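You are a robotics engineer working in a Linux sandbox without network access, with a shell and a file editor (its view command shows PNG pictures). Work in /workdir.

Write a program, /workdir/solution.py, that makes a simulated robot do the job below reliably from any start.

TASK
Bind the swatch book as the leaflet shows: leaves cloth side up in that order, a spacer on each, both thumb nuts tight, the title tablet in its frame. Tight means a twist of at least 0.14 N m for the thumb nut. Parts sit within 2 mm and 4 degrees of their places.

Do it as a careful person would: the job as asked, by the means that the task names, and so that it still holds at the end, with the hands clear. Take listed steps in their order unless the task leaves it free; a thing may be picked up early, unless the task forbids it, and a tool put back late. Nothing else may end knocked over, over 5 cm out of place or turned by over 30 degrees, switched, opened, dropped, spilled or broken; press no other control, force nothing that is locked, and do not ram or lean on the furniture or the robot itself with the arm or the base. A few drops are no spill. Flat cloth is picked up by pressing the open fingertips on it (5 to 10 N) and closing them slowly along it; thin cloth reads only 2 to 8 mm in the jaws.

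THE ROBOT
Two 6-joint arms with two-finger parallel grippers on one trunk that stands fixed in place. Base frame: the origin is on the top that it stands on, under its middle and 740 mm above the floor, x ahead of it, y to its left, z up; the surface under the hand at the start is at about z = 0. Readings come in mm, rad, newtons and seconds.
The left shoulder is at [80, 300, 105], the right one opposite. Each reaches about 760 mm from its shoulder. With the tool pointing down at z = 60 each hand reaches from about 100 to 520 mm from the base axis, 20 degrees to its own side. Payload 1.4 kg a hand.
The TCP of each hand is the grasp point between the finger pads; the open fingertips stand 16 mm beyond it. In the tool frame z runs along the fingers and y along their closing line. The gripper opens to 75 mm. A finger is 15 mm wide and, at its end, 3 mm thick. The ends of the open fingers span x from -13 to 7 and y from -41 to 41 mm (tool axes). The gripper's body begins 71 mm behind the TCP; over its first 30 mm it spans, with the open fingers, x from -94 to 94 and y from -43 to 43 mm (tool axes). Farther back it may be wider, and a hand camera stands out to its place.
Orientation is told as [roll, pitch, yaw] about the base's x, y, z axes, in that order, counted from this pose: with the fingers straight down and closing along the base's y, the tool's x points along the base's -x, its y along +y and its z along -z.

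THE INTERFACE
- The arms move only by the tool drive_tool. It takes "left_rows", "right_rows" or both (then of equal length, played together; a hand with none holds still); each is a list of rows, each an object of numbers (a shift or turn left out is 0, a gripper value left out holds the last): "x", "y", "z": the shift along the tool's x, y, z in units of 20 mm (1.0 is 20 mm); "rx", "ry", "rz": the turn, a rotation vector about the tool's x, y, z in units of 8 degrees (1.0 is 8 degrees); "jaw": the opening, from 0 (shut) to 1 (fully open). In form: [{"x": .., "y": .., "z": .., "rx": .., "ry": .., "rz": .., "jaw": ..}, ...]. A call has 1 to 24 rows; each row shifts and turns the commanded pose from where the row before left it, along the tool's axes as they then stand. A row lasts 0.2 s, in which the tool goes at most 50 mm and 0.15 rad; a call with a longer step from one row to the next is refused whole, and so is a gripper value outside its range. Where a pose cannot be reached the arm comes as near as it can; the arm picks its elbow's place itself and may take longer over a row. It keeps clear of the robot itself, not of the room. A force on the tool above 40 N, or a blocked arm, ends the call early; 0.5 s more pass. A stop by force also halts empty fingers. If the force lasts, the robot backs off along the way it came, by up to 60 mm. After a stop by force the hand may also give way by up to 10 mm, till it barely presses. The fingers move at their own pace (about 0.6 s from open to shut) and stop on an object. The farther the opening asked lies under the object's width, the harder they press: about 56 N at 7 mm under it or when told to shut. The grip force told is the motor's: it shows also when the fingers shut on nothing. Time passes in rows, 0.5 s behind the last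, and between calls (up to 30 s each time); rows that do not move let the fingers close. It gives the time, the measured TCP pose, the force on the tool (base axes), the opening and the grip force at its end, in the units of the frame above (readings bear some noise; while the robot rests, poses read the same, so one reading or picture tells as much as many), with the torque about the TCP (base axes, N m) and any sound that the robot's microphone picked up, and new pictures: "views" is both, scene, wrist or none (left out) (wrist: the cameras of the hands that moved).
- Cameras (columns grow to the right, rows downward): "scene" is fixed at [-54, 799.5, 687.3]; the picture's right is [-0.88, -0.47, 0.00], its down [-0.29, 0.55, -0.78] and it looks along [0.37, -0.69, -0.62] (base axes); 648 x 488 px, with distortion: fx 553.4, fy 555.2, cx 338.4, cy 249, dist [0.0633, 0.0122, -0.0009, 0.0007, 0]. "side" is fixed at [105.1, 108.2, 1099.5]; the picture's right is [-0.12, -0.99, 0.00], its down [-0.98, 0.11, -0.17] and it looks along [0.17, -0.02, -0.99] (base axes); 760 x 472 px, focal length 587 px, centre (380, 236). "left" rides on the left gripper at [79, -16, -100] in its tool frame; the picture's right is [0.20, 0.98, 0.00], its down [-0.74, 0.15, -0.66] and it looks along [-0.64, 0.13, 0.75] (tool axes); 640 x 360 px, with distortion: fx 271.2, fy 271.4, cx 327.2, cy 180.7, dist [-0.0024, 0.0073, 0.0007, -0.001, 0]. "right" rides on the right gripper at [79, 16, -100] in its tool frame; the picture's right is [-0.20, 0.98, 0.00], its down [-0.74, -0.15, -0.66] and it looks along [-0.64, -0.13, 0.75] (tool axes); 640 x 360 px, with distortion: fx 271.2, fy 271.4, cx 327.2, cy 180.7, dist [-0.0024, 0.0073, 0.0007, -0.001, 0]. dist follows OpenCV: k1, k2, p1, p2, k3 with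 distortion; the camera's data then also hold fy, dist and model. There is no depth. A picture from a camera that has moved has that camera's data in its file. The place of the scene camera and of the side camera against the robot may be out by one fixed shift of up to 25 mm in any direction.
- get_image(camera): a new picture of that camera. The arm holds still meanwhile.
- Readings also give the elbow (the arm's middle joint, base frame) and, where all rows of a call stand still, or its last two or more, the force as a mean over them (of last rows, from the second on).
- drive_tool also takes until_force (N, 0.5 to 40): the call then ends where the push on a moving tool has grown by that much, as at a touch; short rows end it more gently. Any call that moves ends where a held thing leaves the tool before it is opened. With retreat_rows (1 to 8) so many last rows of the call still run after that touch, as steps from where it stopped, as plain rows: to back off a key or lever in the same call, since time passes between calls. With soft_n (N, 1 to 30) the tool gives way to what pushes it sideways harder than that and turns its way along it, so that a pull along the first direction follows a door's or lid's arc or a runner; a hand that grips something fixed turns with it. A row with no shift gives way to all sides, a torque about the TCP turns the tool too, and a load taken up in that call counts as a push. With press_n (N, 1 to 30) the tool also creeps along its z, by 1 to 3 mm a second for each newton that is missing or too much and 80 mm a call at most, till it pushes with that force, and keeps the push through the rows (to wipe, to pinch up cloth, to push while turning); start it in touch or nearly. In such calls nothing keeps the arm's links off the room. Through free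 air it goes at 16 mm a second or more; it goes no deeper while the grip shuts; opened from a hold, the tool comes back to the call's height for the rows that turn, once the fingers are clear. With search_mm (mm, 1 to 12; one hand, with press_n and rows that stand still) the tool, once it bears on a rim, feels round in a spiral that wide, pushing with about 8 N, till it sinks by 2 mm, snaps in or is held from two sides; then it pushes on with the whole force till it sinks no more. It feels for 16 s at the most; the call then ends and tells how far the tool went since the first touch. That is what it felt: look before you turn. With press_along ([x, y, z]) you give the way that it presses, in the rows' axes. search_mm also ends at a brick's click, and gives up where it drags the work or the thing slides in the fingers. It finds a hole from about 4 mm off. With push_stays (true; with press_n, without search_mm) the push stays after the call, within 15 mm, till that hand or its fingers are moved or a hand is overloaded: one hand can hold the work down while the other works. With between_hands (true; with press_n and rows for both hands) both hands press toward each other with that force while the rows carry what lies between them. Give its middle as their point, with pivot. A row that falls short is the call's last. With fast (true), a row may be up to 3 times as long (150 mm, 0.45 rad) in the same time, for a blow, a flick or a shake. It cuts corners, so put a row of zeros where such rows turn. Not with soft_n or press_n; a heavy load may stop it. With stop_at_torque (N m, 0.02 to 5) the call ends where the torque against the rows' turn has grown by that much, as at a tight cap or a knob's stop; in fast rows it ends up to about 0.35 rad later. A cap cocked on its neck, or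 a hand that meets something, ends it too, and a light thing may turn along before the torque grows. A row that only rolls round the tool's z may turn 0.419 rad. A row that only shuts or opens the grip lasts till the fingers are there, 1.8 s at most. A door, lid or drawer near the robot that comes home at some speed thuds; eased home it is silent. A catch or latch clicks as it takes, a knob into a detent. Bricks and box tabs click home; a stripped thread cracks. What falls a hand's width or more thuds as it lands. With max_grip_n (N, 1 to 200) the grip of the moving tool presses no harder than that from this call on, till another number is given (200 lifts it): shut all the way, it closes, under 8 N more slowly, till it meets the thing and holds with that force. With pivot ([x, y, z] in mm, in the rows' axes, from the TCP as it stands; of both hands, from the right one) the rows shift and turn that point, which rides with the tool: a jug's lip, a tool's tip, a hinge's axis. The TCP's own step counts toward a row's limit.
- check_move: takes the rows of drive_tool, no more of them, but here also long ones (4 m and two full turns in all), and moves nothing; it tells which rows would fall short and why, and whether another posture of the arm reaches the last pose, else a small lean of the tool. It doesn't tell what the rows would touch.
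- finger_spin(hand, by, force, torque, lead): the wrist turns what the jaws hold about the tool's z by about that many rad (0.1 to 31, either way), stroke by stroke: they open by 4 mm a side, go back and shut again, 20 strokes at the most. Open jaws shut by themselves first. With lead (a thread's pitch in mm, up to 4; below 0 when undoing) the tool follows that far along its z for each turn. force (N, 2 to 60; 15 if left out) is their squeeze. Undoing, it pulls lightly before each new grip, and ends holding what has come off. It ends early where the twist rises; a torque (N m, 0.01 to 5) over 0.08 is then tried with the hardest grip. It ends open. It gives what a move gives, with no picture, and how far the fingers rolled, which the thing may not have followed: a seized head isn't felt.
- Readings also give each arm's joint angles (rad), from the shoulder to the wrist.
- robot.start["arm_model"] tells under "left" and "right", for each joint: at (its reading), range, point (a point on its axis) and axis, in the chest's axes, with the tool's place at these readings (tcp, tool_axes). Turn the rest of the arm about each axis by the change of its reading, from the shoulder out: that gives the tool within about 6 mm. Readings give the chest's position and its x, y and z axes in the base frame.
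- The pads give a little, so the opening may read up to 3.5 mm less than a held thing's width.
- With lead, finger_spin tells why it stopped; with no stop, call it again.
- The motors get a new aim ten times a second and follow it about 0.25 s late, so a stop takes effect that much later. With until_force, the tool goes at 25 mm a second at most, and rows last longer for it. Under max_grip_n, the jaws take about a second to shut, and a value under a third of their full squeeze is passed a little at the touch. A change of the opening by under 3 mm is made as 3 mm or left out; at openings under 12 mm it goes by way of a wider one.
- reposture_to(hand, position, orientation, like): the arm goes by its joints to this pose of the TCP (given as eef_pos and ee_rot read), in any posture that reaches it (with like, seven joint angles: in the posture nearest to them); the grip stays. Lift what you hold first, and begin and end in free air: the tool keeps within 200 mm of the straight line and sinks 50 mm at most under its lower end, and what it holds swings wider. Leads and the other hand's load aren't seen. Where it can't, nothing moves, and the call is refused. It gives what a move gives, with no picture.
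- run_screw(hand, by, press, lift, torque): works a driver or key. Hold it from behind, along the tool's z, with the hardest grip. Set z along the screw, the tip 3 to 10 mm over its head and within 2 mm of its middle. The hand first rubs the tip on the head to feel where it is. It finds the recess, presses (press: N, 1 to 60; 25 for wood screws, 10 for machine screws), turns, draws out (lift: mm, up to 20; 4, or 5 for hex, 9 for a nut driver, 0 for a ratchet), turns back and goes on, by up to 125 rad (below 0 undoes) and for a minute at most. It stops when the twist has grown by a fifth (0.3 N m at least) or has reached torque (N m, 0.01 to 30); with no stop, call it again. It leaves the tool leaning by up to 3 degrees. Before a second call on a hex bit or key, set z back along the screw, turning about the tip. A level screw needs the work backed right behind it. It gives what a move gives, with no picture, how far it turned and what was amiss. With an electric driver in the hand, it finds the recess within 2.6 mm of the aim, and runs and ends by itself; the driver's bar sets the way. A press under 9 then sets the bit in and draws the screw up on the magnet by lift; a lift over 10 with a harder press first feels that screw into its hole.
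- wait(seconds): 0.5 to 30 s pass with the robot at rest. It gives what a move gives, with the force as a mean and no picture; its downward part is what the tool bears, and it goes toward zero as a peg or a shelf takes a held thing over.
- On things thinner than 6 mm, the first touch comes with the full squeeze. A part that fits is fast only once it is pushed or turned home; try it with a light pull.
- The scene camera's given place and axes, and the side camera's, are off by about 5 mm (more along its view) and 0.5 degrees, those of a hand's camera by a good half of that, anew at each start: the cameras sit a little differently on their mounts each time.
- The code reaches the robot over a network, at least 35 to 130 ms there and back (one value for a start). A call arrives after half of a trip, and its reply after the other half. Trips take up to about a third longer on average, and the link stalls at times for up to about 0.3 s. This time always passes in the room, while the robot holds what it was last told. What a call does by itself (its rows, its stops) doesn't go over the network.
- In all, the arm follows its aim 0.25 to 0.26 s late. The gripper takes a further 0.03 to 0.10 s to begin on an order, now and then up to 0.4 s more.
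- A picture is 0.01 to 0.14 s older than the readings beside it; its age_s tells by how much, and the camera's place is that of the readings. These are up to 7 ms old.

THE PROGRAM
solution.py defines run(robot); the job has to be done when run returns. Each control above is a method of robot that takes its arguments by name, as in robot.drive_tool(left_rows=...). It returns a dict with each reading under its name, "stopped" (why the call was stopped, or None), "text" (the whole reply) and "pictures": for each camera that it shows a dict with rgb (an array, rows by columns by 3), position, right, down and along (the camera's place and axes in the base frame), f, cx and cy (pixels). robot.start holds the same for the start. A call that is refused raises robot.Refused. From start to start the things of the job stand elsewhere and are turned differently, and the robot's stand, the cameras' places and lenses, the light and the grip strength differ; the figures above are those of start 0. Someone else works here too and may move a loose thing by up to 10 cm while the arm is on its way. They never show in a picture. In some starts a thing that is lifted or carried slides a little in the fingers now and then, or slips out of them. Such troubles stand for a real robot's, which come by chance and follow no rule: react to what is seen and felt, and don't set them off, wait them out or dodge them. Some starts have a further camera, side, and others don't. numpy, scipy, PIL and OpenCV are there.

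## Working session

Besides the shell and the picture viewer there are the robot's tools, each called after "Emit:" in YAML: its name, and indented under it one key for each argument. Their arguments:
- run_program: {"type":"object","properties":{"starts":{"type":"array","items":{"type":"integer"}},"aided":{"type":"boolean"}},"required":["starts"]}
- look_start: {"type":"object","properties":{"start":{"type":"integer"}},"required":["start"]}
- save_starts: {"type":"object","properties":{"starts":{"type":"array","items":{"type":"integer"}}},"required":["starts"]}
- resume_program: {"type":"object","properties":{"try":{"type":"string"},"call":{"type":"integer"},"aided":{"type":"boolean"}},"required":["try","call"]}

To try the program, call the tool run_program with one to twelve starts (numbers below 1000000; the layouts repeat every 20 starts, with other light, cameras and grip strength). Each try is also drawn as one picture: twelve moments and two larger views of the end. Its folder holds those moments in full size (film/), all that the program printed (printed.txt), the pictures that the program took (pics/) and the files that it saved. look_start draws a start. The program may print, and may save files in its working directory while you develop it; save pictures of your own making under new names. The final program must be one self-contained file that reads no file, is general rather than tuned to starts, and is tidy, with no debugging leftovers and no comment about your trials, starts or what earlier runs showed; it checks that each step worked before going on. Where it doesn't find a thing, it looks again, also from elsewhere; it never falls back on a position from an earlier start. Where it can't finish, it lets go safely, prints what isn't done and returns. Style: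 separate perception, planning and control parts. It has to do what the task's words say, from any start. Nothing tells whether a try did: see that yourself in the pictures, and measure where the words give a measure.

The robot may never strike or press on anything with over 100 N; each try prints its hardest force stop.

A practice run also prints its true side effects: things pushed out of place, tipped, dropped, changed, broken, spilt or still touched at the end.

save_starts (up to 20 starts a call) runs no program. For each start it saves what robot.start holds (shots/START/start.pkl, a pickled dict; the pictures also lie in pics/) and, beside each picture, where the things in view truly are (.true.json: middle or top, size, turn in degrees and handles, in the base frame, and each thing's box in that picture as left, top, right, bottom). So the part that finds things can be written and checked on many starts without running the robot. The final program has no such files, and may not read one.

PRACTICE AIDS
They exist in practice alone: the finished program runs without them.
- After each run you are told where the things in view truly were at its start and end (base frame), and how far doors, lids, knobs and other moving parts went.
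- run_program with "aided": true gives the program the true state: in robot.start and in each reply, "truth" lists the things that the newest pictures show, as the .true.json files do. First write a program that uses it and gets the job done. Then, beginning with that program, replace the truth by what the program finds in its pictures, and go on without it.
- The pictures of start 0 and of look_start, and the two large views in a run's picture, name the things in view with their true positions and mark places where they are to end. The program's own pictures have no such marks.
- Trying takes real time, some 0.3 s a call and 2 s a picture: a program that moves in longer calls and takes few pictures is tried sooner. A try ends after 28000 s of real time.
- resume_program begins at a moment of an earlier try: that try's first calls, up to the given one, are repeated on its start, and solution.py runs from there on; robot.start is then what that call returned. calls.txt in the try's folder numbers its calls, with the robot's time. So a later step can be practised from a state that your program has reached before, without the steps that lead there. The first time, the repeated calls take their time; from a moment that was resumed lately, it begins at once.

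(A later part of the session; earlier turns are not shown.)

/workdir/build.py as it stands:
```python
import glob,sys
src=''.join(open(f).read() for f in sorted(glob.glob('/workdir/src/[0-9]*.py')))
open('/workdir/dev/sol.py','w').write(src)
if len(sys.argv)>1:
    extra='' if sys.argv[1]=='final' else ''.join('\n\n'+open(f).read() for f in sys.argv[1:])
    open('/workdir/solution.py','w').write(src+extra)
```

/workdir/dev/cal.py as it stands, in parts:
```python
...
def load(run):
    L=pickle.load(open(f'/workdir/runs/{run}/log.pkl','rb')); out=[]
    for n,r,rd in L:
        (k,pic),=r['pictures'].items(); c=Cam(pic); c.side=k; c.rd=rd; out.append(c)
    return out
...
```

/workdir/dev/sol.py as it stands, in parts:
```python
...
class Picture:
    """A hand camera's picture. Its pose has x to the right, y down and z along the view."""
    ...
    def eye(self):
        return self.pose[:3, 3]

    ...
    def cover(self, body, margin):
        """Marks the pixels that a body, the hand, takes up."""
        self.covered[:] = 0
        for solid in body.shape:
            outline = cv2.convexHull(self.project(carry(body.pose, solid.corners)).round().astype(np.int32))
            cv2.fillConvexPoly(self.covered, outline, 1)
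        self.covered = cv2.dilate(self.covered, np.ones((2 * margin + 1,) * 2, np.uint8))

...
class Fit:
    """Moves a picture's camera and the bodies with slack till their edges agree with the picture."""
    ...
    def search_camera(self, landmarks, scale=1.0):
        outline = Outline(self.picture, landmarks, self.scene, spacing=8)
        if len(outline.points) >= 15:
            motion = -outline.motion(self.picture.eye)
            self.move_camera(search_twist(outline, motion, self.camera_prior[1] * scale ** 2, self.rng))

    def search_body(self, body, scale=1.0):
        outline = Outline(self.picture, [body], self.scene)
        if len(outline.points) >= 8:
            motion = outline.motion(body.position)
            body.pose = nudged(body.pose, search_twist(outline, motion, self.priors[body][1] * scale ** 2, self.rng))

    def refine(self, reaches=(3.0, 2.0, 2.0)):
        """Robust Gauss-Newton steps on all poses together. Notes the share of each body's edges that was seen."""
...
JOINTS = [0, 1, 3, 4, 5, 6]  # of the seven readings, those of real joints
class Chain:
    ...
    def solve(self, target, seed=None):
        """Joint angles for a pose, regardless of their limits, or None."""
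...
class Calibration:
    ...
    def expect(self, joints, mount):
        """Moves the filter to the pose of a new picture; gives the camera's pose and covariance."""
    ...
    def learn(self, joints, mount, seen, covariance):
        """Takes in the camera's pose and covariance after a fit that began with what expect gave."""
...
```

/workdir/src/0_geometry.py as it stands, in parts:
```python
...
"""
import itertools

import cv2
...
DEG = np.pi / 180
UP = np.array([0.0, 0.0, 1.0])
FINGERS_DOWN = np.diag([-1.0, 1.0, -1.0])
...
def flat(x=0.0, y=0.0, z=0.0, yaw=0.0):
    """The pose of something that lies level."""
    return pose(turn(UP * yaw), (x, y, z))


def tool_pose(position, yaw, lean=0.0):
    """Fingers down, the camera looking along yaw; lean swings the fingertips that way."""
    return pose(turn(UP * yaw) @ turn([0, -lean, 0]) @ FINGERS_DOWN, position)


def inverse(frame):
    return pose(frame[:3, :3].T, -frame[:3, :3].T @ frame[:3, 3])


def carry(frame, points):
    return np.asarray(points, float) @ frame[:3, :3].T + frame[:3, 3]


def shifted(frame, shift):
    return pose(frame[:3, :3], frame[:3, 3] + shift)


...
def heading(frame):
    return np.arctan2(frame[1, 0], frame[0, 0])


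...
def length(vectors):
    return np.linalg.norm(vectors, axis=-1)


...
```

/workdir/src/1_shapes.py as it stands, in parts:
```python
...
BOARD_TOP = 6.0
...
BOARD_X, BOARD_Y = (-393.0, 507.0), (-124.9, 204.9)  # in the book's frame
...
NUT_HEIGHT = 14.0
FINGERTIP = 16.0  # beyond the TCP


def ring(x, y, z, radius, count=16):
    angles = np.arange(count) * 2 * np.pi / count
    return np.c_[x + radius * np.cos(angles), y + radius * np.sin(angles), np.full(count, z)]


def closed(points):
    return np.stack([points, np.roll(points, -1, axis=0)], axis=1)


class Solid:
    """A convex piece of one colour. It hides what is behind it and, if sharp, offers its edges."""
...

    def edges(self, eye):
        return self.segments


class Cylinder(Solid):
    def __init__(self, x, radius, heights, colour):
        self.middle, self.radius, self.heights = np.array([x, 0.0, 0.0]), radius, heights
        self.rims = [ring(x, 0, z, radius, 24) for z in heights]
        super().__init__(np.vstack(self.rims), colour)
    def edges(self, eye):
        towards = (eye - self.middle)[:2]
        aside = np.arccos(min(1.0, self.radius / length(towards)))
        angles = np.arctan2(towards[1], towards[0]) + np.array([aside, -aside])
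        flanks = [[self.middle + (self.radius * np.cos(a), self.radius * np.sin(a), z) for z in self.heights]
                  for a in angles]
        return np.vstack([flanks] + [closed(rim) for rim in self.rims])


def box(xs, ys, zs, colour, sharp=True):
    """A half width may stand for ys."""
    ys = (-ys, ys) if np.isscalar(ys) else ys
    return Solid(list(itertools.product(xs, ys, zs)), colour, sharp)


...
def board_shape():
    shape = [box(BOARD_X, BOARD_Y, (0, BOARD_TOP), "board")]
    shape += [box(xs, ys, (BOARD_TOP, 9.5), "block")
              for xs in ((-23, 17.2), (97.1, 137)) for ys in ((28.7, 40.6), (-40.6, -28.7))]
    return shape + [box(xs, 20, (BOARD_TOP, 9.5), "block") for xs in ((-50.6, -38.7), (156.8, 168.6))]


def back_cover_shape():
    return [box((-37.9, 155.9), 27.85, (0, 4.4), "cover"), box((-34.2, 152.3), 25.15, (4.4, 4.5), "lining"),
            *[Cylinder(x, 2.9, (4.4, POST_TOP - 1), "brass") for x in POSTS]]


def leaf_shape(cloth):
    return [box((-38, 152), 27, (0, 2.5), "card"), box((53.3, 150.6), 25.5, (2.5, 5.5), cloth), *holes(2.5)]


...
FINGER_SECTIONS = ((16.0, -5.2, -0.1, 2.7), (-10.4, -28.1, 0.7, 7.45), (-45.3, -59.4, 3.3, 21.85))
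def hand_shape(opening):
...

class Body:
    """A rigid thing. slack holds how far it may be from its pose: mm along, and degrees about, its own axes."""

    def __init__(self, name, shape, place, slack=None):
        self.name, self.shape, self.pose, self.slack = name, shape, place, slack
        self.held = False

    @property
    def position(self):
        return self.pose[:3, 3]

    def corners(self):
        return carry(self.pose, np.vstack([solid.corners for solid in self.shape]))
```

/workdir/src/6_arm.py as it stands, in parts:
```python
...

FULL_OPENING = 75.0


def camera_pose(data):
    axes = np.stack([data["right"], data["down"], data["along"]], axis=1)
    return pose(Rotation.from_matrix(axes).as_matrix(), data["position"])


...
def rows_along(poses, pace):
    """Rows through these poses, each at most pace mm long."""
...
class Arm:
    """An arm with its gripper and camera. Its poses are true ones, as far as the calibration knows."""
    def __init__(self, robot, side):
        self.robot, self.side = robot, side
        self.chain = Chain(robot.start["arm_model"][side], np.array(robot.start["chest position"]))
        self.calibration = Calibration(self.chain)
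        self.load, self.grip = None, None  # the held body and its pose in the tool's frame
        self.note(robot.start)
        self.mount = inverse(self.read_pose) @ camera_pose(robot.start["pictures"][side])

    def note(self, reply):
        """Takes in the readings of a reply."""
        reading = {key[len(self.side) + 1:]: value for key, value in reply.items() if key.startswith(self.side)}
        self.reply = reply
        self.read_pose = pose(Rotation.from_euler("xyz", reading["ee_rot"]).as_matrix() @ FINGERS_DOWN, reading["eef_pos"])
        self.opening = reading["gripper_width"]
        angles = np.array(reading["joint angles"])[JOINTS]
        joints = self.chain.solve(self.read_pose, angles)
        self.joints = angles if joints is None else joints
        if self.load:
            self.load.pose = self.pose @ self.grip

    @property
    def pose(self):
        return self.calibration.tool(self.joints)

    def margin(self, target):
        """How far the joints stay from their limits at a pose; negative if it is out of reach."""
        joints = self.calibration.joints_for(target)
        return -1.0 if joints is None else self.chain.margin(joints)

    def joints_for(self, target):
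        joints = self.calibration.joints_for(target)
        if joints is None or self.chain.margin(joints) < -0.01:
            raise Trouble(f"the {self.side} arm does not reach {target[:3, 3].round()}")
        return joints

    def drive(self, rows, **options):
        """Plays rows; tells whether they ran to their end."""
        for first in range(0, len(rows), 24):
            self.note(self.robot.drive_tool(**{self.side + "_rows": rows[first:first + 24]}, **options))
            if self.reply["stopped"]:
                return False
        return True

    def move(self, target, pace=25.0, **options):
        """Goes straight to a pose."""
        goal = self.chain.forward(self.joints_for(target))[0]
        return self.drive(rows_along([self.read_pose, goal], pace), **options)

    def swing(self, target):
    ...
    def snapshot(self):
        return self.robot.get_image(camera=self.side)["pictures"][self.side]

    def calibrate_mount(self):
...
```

Emit:
run_program:
  starts: [0]
  aided: true

```text
start 0: the program ran to its end; ended at 100 s after 84 calls; force stops 0; side effects: none; picture: runs/008_start0/film.png
truly, at the start (base frame, mm): red swatch leaf middle [410.0, -215.0, 17.0], turned 0.0 degrees; card spacer middle [255.0, 470.0, 16.0], turned -90.0 degrees; yellow swatch leaf middle [410.0, 305.0, 17.0], turned 0.0 degrees; card spacer middle [255.0, 360.0, 16.0], turned -90.0 degrees; green swatch leaf middle [410.0, -305.0, 17.0], turned 0.0 degrees; card spacer middle [255.0, 250.0, 16.0], turned -90.0 degrees; blue swatch leaf middle [410.0, 485.0, 17.0], turned 0.0 degrees; card spacer middle [255.0, -180.0, 16.0], turned -90.0 degrees; purple swatch leaf middle [410.0, 395.0, 17.0], turned 0.0 degrees; card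 spacer middle [255.0, -290.0, 16.0], turned -90.0 degrees; front cover middle [412.0, -125.0, 18.0], turned 0.0 degrees; title tablet middle [455.0, 170.0, 17.0], turned -90.0 degrees; thumb nut middle [472.0, 90.0, 13.0], turned 7.0 degrees; thumb nut middle [391.0, 118.0, 13.0], turned 172.0 degrees; binding board middle [370.0, 90.0, 7.0], turned -90.0 degrees; back cover middle [330.0, 88.0, 28.0], turned -90.0 degrees
truly, at the end (base frame, mm): red swatch leaf middle [410.0, -215.0, 17.0], turned 0.0 degrees; card spacer middle [255.0, 470.0, 16.0], turned -90.0 degrees; yellow swatch leaf middle [410.0, 305.0, 17.0], turned 0.0 degrees; card spacer middle [255.0, 360.0, 16.0], turned -90.0 degrees; green swatch leaf middle [410.0, -305.0, 17.0], turned 0.0 degrees; card spacer middle [255.0, 250.0, 16.0], turned -90.0 degrees; blue swatch leaf middle [410.0, 485.0, 17.0], turned 0.0 degrees; card spacer middle [255.0, -180.0, 16.0], turned -90.0 degrees; purple swatch leaf middle [414.0, 384.0, 17.0], turned 9.0 degrees; card spacer middle [255.0, -290.0, 16.0], turned -90.0 degrees; front cover middle [412.0, -125.0, 18.0], turned 0.0 degrees; title tablet middle [455.0, 170.0, 17.0], turned -90.0 degrees; thumb nut middle [472.0, 90.0, 13.0], turned 7.0 degrees; thumb nut middle [391.0, 118.0, 13.0], turned 172.0 degrees; back cover middle [330.0, 87.0, 28.0], turned -90.0 degrees; binding board middle [370.0, 90.0, 7.0], turned -90.0 degrees
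14       2.6 [ 1.  -0.2  2.6] | p8 s0    3.8 [-0.6  0.  -0.2] | wait     5.4 [-0.6 -0.1 -0.1] | still    6.2 [-0.6 -0.1 -0.1] | jaw      7.2 [-0.8 -0.2 -0.7] | jaw      8.1 [-1.6 -0.4 -1.7] | 
14       10.3 [2.2 0.5 4.5] | p8 s2    11.9 [-0.9 -0.8 -0.9] | wait     13.5 [-0.9 -0.8 -0.9] | still    14.3 [-0.9 -0.8 -0.9] | jaw      15.3 [-1.  -1.  -1.7] | jaw      16.1 [-0.8 -0.9 -1.9] | 
14       18.3 [ 1.1 -0.3  5.5] | p3 s0    20.3 [-0.3  1.2 -0.8] | wait     21.9 [-0.3  1.2 -0.7] | still    22.7 [-0.3  1.2 -0.7] | jaw      23.5 [-0.3  1.5 -0.7] | jaw      24.3 [-0.2  1.2 -0.7] | 
14       26.6 [ 1.8 -0.3  3.5] | p3 s2    28.8 [-0.2  0.3  0.7] | wait     30.3 [-0.2  0.3  0.7] | still    31.2 [-0.2  0.3  0.7] | jaw      32.2 [-1.   0.9 -0.5] | jaw      33.2 [-1.   0.7 -0.5] | 
14       35.4 [2.1 0.1 3.3] | p25 s2   36.6 [-2.2 -0.4  0.6] | wait     38.2 [-2.2 -0.4  0.6] | still    39.0 [-2.2 -0.4  0.6] | jaw      39.8 [-1.8 -0.3  0.1] | jaw      41.0 [-2.3 -0.4 -0.6] | 
14       43.2 [2.2 1.4 3.5] | p8 s0    44.4 [ 0.  -0.1  0.8] | wait     46.0 [-0.4 -0.3  0. ] | still    46.8 [-0.4 -0.3  0. ] | jaw      48.0 [-1.1 -0.3  0. ] | jaw      49.0 [-0.6 -0.3 -0.1] | 
14       53.6 [ 1.1 -1.3  2.9] | p8 s0    54.8 [ 0.3  0.4 -0.2] | wait     56.4 [ 0.4  0.6 -0.2] | still    57.2 [ 0.4  0.6 -0.2] | jaw      58.2 [-0.1  1.2 -1.1] | jaw      59.0 [ 0.1  1.  -1.1] | 
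14       61.2 [ 1.6 -0.1  5.3] | p8 s2    62.8 [ 0.2 -1.  -1.7] | wait     64.4 [ 0.2 -1.  -1.7] | still    65.2 [ 0.2 -1.  -1.7] | jaw      66.2 [-0.2 -1.  -1.8] | jaw      67.2 [-0.6 -0.6 -1.7] | 
14       69.6 [ 0.7 -1.9  4. ] | p3 s0    71.6 [0.5 1.2 0.4] | wait     73.2 [0.5 1.2 0.4] | still    74.0 [0.5 1.2 0.4] | jaw      74.9 [ 0.3  1.4 -0.7] | jaw      75.7 [ 0.7  1.2 -1.2] | 
14       77.9 [0.4 0.6 2.9] | p3 s2    80.1 [-1.   0.9  0. ] | wait     81.7 [-1.   0.9  0. ] | still    82.5 [-1.   0.9  0. ] | jaw      83.5 [-1.7  1.1 -1.6] | jaw      84.5 [-2.   0.8 -1.6] | 
14       86.7 [ 1.7 -0.5  5.8] | p25 s2   87.9 [-1.   0.9 -0.8] | wait     89.5 [-1.   0.9 -0.8] | still    90.3 [-1.   0.9 -0.8] | jaw      91.3 [-1.7  0.7 -2.1] | jaw      92.3 [-1.5  0.7 -2.1] | 
14       94.6 [ 0.4 -1.7  3.7] | p8 s0    95.8 [-0.9  1.3 -0.2] | wait     97.5 [-1.3  0.9 -0.3] | still    98.3 [-1.3  0.9 -0.3] | jaw      99.3 [-1.   0.3 -1.2] | jaw      100.3 [-1.5  0.4 -1.6] |
```

```bash
cd /workdir && python - <<'E'
s=open('src/1_shapes.py').read()
a=s.index('class Body')
s=s[:a]+'''class Body:
    """A rigid thing. slack holds how far it may be from its pose: mm along, and degrees about, its own axes."""

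    def __init__(self, name, shape, place, slack=None):
        self.name, self.shape, self.pose, self.slack = name, shape, place, slack
        self.held = False
        self.skeleton = np.vstack([solid.skeleton() for solid in shape])

    @property
    def position(self):
        return self.pose[:3, 3]

    def points(self):
        return carry(self.pose, self.skeleton)

    def distance(self, points):
        """A lower bound of each point's distance from the body; negative inside."""
        local = carry(inverse(self.pose), points)
        return np.min([(local @ solid.planes[:, :3].T + solid.planes[:, 3]).max(axis=-1) for solid in self.shape], axis=0)

    def at(self, place):
        """A copy at another place."""
        other = copy.copy(self)
        other.pose = place
        return other


class Part(Body):
    """A loose part. Its origin lies on its underside: between its holes, or else at its middle."""

    RESTING = ((1.0, 1.0, 0.15), (0.15, 0.15, 0.5))
    #        kind: how wide it is across the fingers, and how much it adds to the pile at the posts
    SIZES = {"leaf": (54, 2.5), "spacer": (54, 3.0), "front cover": (56, 5.0), "tablet": (22, 0), "nut": (22, 0)}

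    def __init__(self, kind, place, cloth=None):
        shapes = {"leaf": lambda: leaf_shape(cloth), "spacer": spacer_shape, "front cover": front_cover_shape,
                  "tablet": tablet_shape, "nut": nut_shape}
        super().__init__(f"{cloth} leaf" if cloth else kind, shapes[kind](), place, self.RESTING)
        self.kind, self.cloth = kind, cloth
        self.width, self.thickness = self.SIZES[kind]
        self.middle = (self.skeleton.min(axis=0) + self.skeleton.max(axis=0)) / 2
        self.fitted = False
'''
s=s.replace('''    def edges(self, eye):
        return self.segments
''','''    def edges(self, eye):
        return self.segments

    def skeleton(self):
        """Points along the edges, at most 8 mm apart."""
        points = [np.linspace(start, end, int(length(end - start) / 8) + 2) for start, end in self.segments]
        return np.unique(np.vstack(points).round(3), axis=0)
''')
s=s.replace('''        return np.vstack([flanks] + [closed(rim) for rim in self.rims])
''','''        return np.vstack([flanks] + [closed(rim) for rim in self.rims])

    def skeleton(self):
        count = int((self.heights[1] - self.heights[0]) / 8) + 2
        return np.vstack([ring(self.middle[0], 0, z, self.radius, 12) for z in np.linspace(*self.heights, count)])
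''')
open('src/1_shapes.py','w').write(s)
s=open('src/0_geometry.py').read()
s=s.replace('import itertools\n','import copy\nimport functools\nimport itertools\n')
open('src/0_geometry.py','w').write(s)
s=open('src/6_arm.py').read()
s=s.replace('''        self.note(robot.start)
        self.mount = inverse(self.read_pose) @ camera_pose(robot.start["pictures"][side])
''','''        self.note(robot.start)
        self.mount = self.told_mount = inverse(self.read_pose) @ camera_pose(robot.start["pictures"][side])
''')
s=s.replace('''        self.read_pose = pose(Rotation.from_euler("xyz", reading["ee_rot"]).as_matrix() @ FINGERS_DOWN, reading["eef_pos"])
        self.opening = reading["gripper_width"]
        angles = np.array(reading["joint angles"])[JOINTS]
        joints = self.chain.solve(self.read_pose, angles)
        self.joints = angles if joints is None else joints
        if self.load:
            self.load.pose = self.pose @ self.grip
''','''        self.opening, self.joints = reading["gripper_width"], np.array(reading["joint angles"])[JOINTS]
        self.note_pose(pose(Rotation.from_euler("xyz", reading["ee_rot"]).as_matrix() @ FINGERS_DOWN, reading["eef_pos"]))

    def note_pose(self, read_pose):
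        joints = self.chain.solve(read_pose, self.joints)
        self.read_pose, self.joints = read_pose, self.joints if joints is None else joints
        if self.load:
            self.load.pose = self.pose @ self.grip
''')
s=s.replace('''    def margin(self, target):
        """How far the joints stay from their limits at a pose; negative if it is out of reach."""
        joints = self.calibration.joints_for(target)
        return -1.0 if joints is None else self.chain.margin(joints)
''','''    def reaches(self, target, margin=0.06):
        joints = self.calibration.joints_for(target)
        return joints is not None and self.chain.margin(joints) > margin
''')
s=s.replace('''        return self.drive(rows_along([self.read_pose, goal], pace), **options)
''','''        return self.drive(rows_along([self.read_pose, goal], pace) + [STILL], **options)
''')
s=s.replace("FULL_OPENING = 75.0\n","STILL = {\"x\": 0.0}\n")
s=s.replace('''        return self.robot.get_image(camera=self.side)["pictures"][self.side]
''','''        data = self.robot.get_image(camera=self.side)["pictures"][self.side]
        self.note_pose(camera_pose(data) @ inverse(self.told_mount))
        return data
''')
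open('src/6_arm.py','w').write(s)
s=open('src/1_shapes.py').read()
s=s.replace("FINGERTIP = 16.0  # beyond the TCP\n","FINGERTIP = 16.0  # beyond the TCP\nFULL_OPENING = 75.0\n")
open('src/1_shapes.py','w').write(s)
E
cat > src/3_scene.py <<'E'


# ======================================================================================================
# Perception: the scene
# ======================================================================================================

SEEN = 0.5  # the share of a body's edges that has to show
NEAR = ((3.0, 3.0, 0.3), (0.3, 0.3, 2.5))
GRIPPED = ((0.6, 0.4, 0.6), (0.6, 0.5, 0.5))
SLIPPED = ((4.0, 1.0, 3.0), (3.0, 7.0, 2.0))


@functools.lru_cache(maxsize=None)
def hand_model(opening):
    return Body("hand", hand_shape(opening), np.eye(4))


class Scene:
    """What is known of the things on the table. The binding board anchors it."""

    def __init__(self):
        self.board = self.back_cover = None
        self.parts, self.fixtures = [], []

    def anchor(self, book):
        self.board = Body("board", board_shape(), book)
        self.back_cover = Body("back cover", back_cover_shape(), shifted(book, UP * BOARD_TOP),
                               ((0.3, 0.3, 0.05), (0.05, 0.05, 0.15)))

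    @property
    def bodies(self):
        return [self.board, self.back_cover] + self.parts

    def over_board(self, points, inset=0.0):
        x, y, _ = np.moveaxis(carry(inverse(self.board.pose), points), -1, 0)
        return (np.minimum(x - BOARD_X[0], BOARD_X[1] - x) > inset) & (np.minimum(y - BOARD_Y[0], BOARD_Y[1] - y) > inset)

    def floor(self, point):
        return BOARD_TOP * self.over_board(point)

    def look(self, arm):
        """Takes a picture, fixes the camera's place from it and measures what the arm holds."""
        data = arm.snapshot()
        camera, covariance = arm.calibration.expect(arm.joints, arm.mount)
        picture, tool = Picture(data, camera), camera @ inverse(arm.mount)
        picture.cover(hand_model(round(arm.opening)).at(tool), 3)
        if arm.load:
            arm.load.pose = tool @ arm.grip
            self.measure_load(picture, arm.load)
        poses = {body: body.pose for body in self.bodies if not body.held}
        fit = Fit(picture, covariance, list(poses), self.bodies)
        fit.search_camera(list(poses))
        if np.trace(covariance[3:, 3:]) > DEG ** 2:
            fit.search_camera(list(poses), 0.3)
        fit.refine()
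        for body, place in poses.items():
            body.pose = place
        arm.calibration.learn(arm.joints, arm.mount, picture.pose, fit.covariance)
        if arm.load:
            arm.grip = arm.mount @ inverse(picture.pose) @ arm.load.pose
        picture.fit = fit
        return picture

    def try_pose(self, picture, body, place, slack):
        """Fits one body from a guess; gives the share of its edges that then show, and its pose."""
        trial = body.at(place)
        trial.slack = slack
        fit = Fit(picture, np.eye(6) * 1e-10, [trial], [other for other in self.bodies if other is not body] + [trial])
        fit.search_body(trial)
        fit.refine()
        return fit.support[trial] * min(1.0, fit.count[trial] / 25), trial.pose

    def measure_load(self, picture, load):
        firm, slipped = (self.try_pose(picture, load, load.pose, slack) for slack in (GRIPPED, SLIPPED))
        load.support, place = slipped if slipped[0] > firm[0] + 0.1 else firm
        if load.support > SEEN:
            load.pose = place

    def measure(self, picture, body, slack=NEAR):
        """Updates a body's pose if it shows near it."""
        body.support, place = self.try_pose(picture, body, body.pose, slack)
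        if body.support > SEEN:
            body.pose = place
        return body.support > SEEN
E
cat > src/5_planner.py <<'E'


# ======================================================================================================
# Planning: grips, and free spots where a part is put down to be gripped anew
# ======================================================================================================

TRAVEL_HEIGHT = 68.0  # fingertips and load pass over the posts at this height
JAW_ROOM = 13.0  # how much wider than a part the jaws open


def tool_at_tips(point, yaw, lean):
    """The tool's pose with the lowest bit of the fingertips at a point."""
    tool = tool_pose((0, 0, 0), yaw, lean)
    lowest = min(carry(tool, (x, 0, FINGERTIP))[2] for x in (6.9, FINGER_SECTIONS[0][1]))
    corner = carry(tool, (np.clip(15 * lean, -4, 5), 0, FINGERTIP))
    return shifted(tool, np.subtract(point, (*corner[:2], lowest)))


@functools.lru_cache(maxsize=None)
def hand_hull(opening):
    return Body("hand", hand_shape(opening) + [box((-94, 100), 43, (-125, -71), "finger")], np.eye(4))


def gap(body, others):
    """A lower bound of a body's distance from others, up to 30 mm."""
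    points, least = body.points(), 30.0
    low, high = points.min(axis=0) - least, points.max(axis=0) + least
    for other in others:
        theirs = other.points()
        if np.all(theirs.max(axis=0) > low) and np.all(theirs.min(axis=0) < high):
            least = min(least, other.distance(points).min(), body.distance(theirs).min())
    return least


class Planner:
    """Grips are poses of a part in the tool's frame."""

    def __init__(self, scene, arms):
        self.scene, self.arms = scene, arms
        self.ignored = []

    def obstacles(self, part):
        return [body for body in self.scene.bodies + self.scene.fixtures if body is not part and body not in self.ignored]

    def grips(self, part, place, last):
        """Ways to take a part that lies at a place, the best first; last ones are fit for mounting it."""
        room = place[2, 3] - self.scene.floor(carry(place, part.middle))
        if part.kind == "nut":
            stations, height = [0], 4.5
            yaws, leans = range(0, 360, 30), [0] if last else [0, 20, 32]
        elif part.kind == "tablet":
            stations, height = [0, -10], 1.8 if room > 2 else 0.5
            yaws, leans = [0] if last else [0, 180], [0, 15, 25, 32]
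        else:
            height = -3.0 if room > 5 else 0.0
            if part.kind == "spacer":
                stations, yaws = [0], [0, 180]
            else:
                stations, yaws = ([5, -12, 22], [0]) if last else ([60, 30, 90, 5, 120], [0, 180])
            leans = [0, 12, 22] if last else [0, 20, -20, 30, -30]
        return [inverse(tool_at_tips((station, 0, height), yaw * DEG, lean * DEG))
                for lean in leans for station in stations for yaw in yaws]

    def can_hold(self, arm, part, place, grip, clearance=2.5):
        """Whether the arm gets down to a part at a place with this grip, the open hand touching nothing."""
        tool = place @ inverse(grip)
        if not (arm.reaches(tool) and arm.reaches(shifted(tool, UP * max(TRAVEL_HEIGHT + 3 - place[2, 3], 25)), 0.02)):
            return False
        hand = hand_hull(part.width + JAW_ROOM).at(shifted(tool, UP * (clearance + 0.3)))
        return gap(hand, self.obstacles(part)) > clearance

    def spots(self, part, room):
        """Level places on the board with room around the part, those between the arms first."""
        book, feet = self.scene.board.pose, np.array([arm.chain.points[0] for arm in self.arms])
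        grid = carry(book, list(itertools.product(np.arange(BOARD_X[0], BOARD_X[1], 12.0),
                                                  np.arange(BOARD_Y[0] + 20, BOARD_Y[1] - 20, 6.0), [BOARD_TOP])))
        reach = length(grid[:, None] - feet)
        grid = grid[np.argsort(reach.max(axis=1))][:np.sum(reach[:, 0] < 520)]
        free = ClearanceMap(self.obstacles(part), BOARD_TOP + 1)
        outline = np.unique(part.skeleton * (1, 1, 0), axis=0)
        turns = [flat(yaw=heading(book) + yaw * DEG) for yaw in sorted(range(-180, 180, 10), key=abs)]
        for position in grid[free.at(grid) > part.width / 2 + room]:
            for turned in turns:
                place = shifted(turned, position - carry(turned, part.middle * (1, 1, 0)))
                if free.at(carry(place, outline)).min() > room:
                    yield place

    def tips_on_board(self, part, place, grip):
        tips = [(0, side * (part.width + JAW_ROOM) / 2, FINGERTIP) for side in (1, -1)]
        return self.scene.over_board(carry(place @ inverse(grip), tips), inset=3).all()

    def next_carry(self, part, goal):
        """The arm and grip for the next carry, and where to put the part down: None if it can go to its goal."""
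        mounter = self.arms[0]

        def fit_for_goal(place):
            return [grip for grip in self.grips(part, place, last=True) if self.goal_for(part, goal, grip) is not None]

        for grip in fit_for_goal(part.pose):
            if self.can_hold(mounter, part, part.pose, grip):
                return mounter, grip, None
        takes = [(arm, grip) for grip in self.grips(part, part.pose, last=False) for arm in self.arms
                 if self.can_hold(arm, part, part.pose, grip)]
        last_grips = fit_for_goal(flat(*self.scene.board.position[:2], BOARD_TOP))
        for room in (14, 7) if takes else ():
            for spot in self.spots(part, room):
                if any(self.tips_on_board(part, spot, grip) and self.can_hold(mounter, part, spot, grip, 5)
                       for grip in last_grips):
                    for arm, grip in takes:
                        if self.can_hold(arm, part, self.release_place(part, spot, grip), grip, 3):
                            return arm, grip, spot
        return None

    def release_place(self, part, spot, grip):
        """Where a part is let go over a spot, so that the fingertips stay above what it will lie on."""
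        tips = carry(spot @ inverse(grip), [(x, 0, FINGERTIP) for x in (6.9, FINGER_SECTIONS[0][1])])
        return shifted(spot, UP * max(0.0, spot[2, 3] - tips[:, 2].min()))

    def goal_for(self, part, goal, grip):
        """The goal, turned as far as the part's symmetry lets it, for the mounting arm with this grip; or None."""
        if part.kind == "nut":
            return flat(*goal[:3, 3], heading(goal) + heading(grip @ pose(FINGERS_DOWN)) * -1)
        if part.kind == "spacer" and grip[0, 0] > 0:
            goal = goal @ flat(yaw=np.pi)
        place = self.release_place(part, goal, grip)
        tool = place @ inverse(grip)
        reached = self.arms[0].reaches(tool) and self.arms[0].reaches(shifted(tool, UP * (TRAVEL_HEIGHT + 3 - place[2, 3])), 0.02)
        return goal if reached else None


class ClearanceMap:
    """The horizontal distance from all that stands higher than a level."""

    CELL = 2.0
    CORNER = np.array([-100.0, -800.0])

    def __init__(self, bodies, level):
        free = np.ones((800, 450), np.uint8)
        for body in bodies:
            for solid in body.shape:
                corners = carry(body.pose, solid.corners)
                if corners[:, 2].max() > level:
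                    cells = ((corners[:, :2] - self.CORNER) / self.CELL).round().astype(np.int32)
                    cv2.fillConvexPoly(free, cv2.convexHull(cells), 0)
        self.distance = cv2.distanceTransform(free, cv2.DIST_L2, 5) * self.CELL

    def at(self, points):
        cells = ((points[..., :2] - self.CORNER) / self.CELL).round().astype(int)
        cells = np.clip(cells, 0, np.array(self.distance.shape[::-1]) - 1)
        return self.distance[cells[..., 1], cells[..., 0]]
E
cat > dev/stub.py <<'E'
def fill_scene(scene,by,nuts):
    scene.anchor(flat(330,by+57,0,-90*DEG))
    for c,dy in dict(yellow=215,purple=305,blue=395,red=-305,green=-395).items(): scene.parts.append(Part('leaf',flat(353,by+dy,14),c))
    scene.parts.append(Part('front cover',flat(353,by-215,14)))
    for dy in (160,270,380,-270,-380): scene.parts.append(Part('spacer',flat(255,by+dy,14,-90*DEG)))
    scene.parts.append(Part('tablet',flat(455,by+80,14,-90*DEG)))
    for p in scene.parts:
        lo,hi=p.skeleton.min(0),p.skeleton.max(0)
        scene.fixtures.append(Body('riser',[box((lo[0]+4,hi[0]-4),min(hi[1]-7,10),(-8,-.5),'block')],p.pose))
    for x,y,z in nuts: scene.parts.append(Part('nut',flat(x,y,z-7)))
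    scene.fixtures.append(Body('trunk',[Cylinder(0,60,(0,300),'finger')],np.eye(4)))
    scene.fixtures.append(Body('leaflet',[Solid([(x,y,z) for y in(-240,240) for x,z in((0,0),(120,0),(100,300))],'card')],flat(555,by)))
E
python build.py && cat > dev/u4.py <<'E'
from util import *
import json,glob
exec(open('/workdir/dev/stub.py').read())
def layout(i):
    th={}
    for f in glob.glob(f'/workdir/shots/{i}/pics/*.true.json'):
        for t in json.load(open(f))['things']: th[(t['name'],tuple(t['centre']))]=t
    return [k[1][1] for k in th if k[0]=='binding board'][0],[k[1] for k in th if k[0]=='thumb nut']
def desc(place,grip):
    T=place@inverse(grip);loc=inverse(grip)
    return 'st%d yaw%d lean%d'%(loc[0,3],np.arctan2(-T[0,1],T[1,1])/DEG,np.arcsin(-T[2,0])/DEG)
if __name__=='__main__':
  for i in map(int,sys.argv[1:]):
    class R: start=pickle.load(open(f'/workdir/shots/{i}/start.pkl','rb'))
    by,nuts=layout(i);sc=Scene();fill_scene(sc,by,nuts);P=Planner(sc,[Arm(R,'left'),Arm(R,'right')]);print(i,by,nuts)
    for p in sc.parts:
        goal=shifted(sc.back_cover.pose,UP*20)
        if p.kind=='tablet': goal=goal@flat(100,0,16)
        t=time.time();r=P.next_carry(p,goal);t=time.time()-t
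        if r is None: print('   ',p.name,'NONE',round(t,1));continue
        a,g,s=r;print('   ',p.name,a.side,desc(p.pose,g),'' if s is None else ('->',s[:2,3],round(heading(s)/DEG)),round(t,1),end='')
        if s is not None:
            keep=p.pose;p.pose=s;r=P.next_carry(p,goal);p.pose=keep;print(' then',desc(s,r[1]),end='')
        print()
E
cd dev && timeout 550 python u4.py 0 1 2
```

```text
0 90.0 [(472.0, 90.0, 13.0), (391.0, 118.0, 13.0)]
    yellow leaf left st5 yaw0 lean0  0.0
    purple leaf left st5 yaw0 lean0  0.0
    blue leaf left st5 yaw0 lean0  0.0
    red leaf right st120 yaw0 lean0 ('->', array([235.6 ,  53.56]), -70) 2.4 then st5 yaw-70 lean0
    green leaf right st120 yaw0 lean0 ('->', array([235.6 ,  53.56]), -70) 2.4 then st5 yaw-70 lean0
    front cover left st-13 yaw0 lean22  0.1
    spacer left st0 yaw-90 lean0  0.0
    spacer left st0 yaw-90 lean0  0.0
    spacer left st0 yaw90 lean0  0.0
    spacer left st-1 yaw-90 lean22  0.0
    spacer right st0 yaw90 lean0 ('->', array([225.1,   0. ]), -150) 0.1 then st0 yaw-149 lean0
    tablet left st0 yaw-90 lean0  0.0
    nut left st0 yaw90 lean0  0.0
    nut left st0 yaw0 lean0  0.0
1 -10.0 [(405.0, 113.0, 13.0), (220.0, -100.0, 13.0)]
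    yellow leaf left st5 yaw0 lean0  0.0
    purple leaf left st5 yaw0 lean0  0.0
    blue leaf left st5 yaw0 lean0  0.0
    red leaf right st90 yaw0 lean0 ('->', array([417.1, -19. ]), -90) 0.5 then st4 yaw-90 lean12
    green leaf right st90 yaw0 lean0 ('->', array([417.1, -19. ]), -90) 0.5 then st4 yaw-90 lean12
    front cover right st90 yaw0 lean0 ('->', array([417.1, -17. ]), -90) 1.0 then st4 yaw-90 lean12
    spacer left st0 yaw-90 lean0  0.0
    spacer left st0 yaw-90 lean0  0.0
    spacer left st0 yaw-90 lean0  0.0
    spacer right st0 yaw90 lean0 ('->', array([225.1,  -4. ]), -150) 0.1 then st0 yaw-149 lean0
    spacer right st0 yaw90 lean0 ('->', array([225.1,  -4. ]), -150) 0.1 then st0 yaw-149 lean0
    tablet left st0 yaw-90 lean14  0.0
    nut left st0 yaw0 lean0  0.0
    nut left st0 yaw0 lean0  0.0
2 90.0 [(272.0, 45.0, 13.0), (239.0, -64.0, 13.0)]
    yellow leaf left st5 yaw0 lean0  0.0
    purple leaf left st5 yaw0 lean0  0.0
    blue leaf left st5 yaw0 lean0  0.0
    red leaf right st90 yaw0 lean0 ('->', array([407.2 ,  80.13]), -80) 0.5 then st5 yaw-80 lean0
    green leaf right st90 yaw0 lean0 ('->', array([407.2 ,  80.13]), -80) 0.5 then st5 yaw-80 lean0
    front cover left st-13 yaw0 lean22  0.0
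    spacer left st0 yaw-90 lean0  0.0
    spacer left st0 yaw-90 lean0  0.0
    spacer left st0 yaw90 lean0  0.0
    spacer left st-1 yaw-90 lean22  0.0
    spacer right st0 yaw-90 lean0 ('->', array([225.1,   0. ]), -20) 0.1 then st0 yaw-20 lean0
    tablet left st0 yaw-90 lean0  0.0
    nut left st0 yaw0 lean0  0.0
    nut left st0 yaw0 lean0  0.0
```

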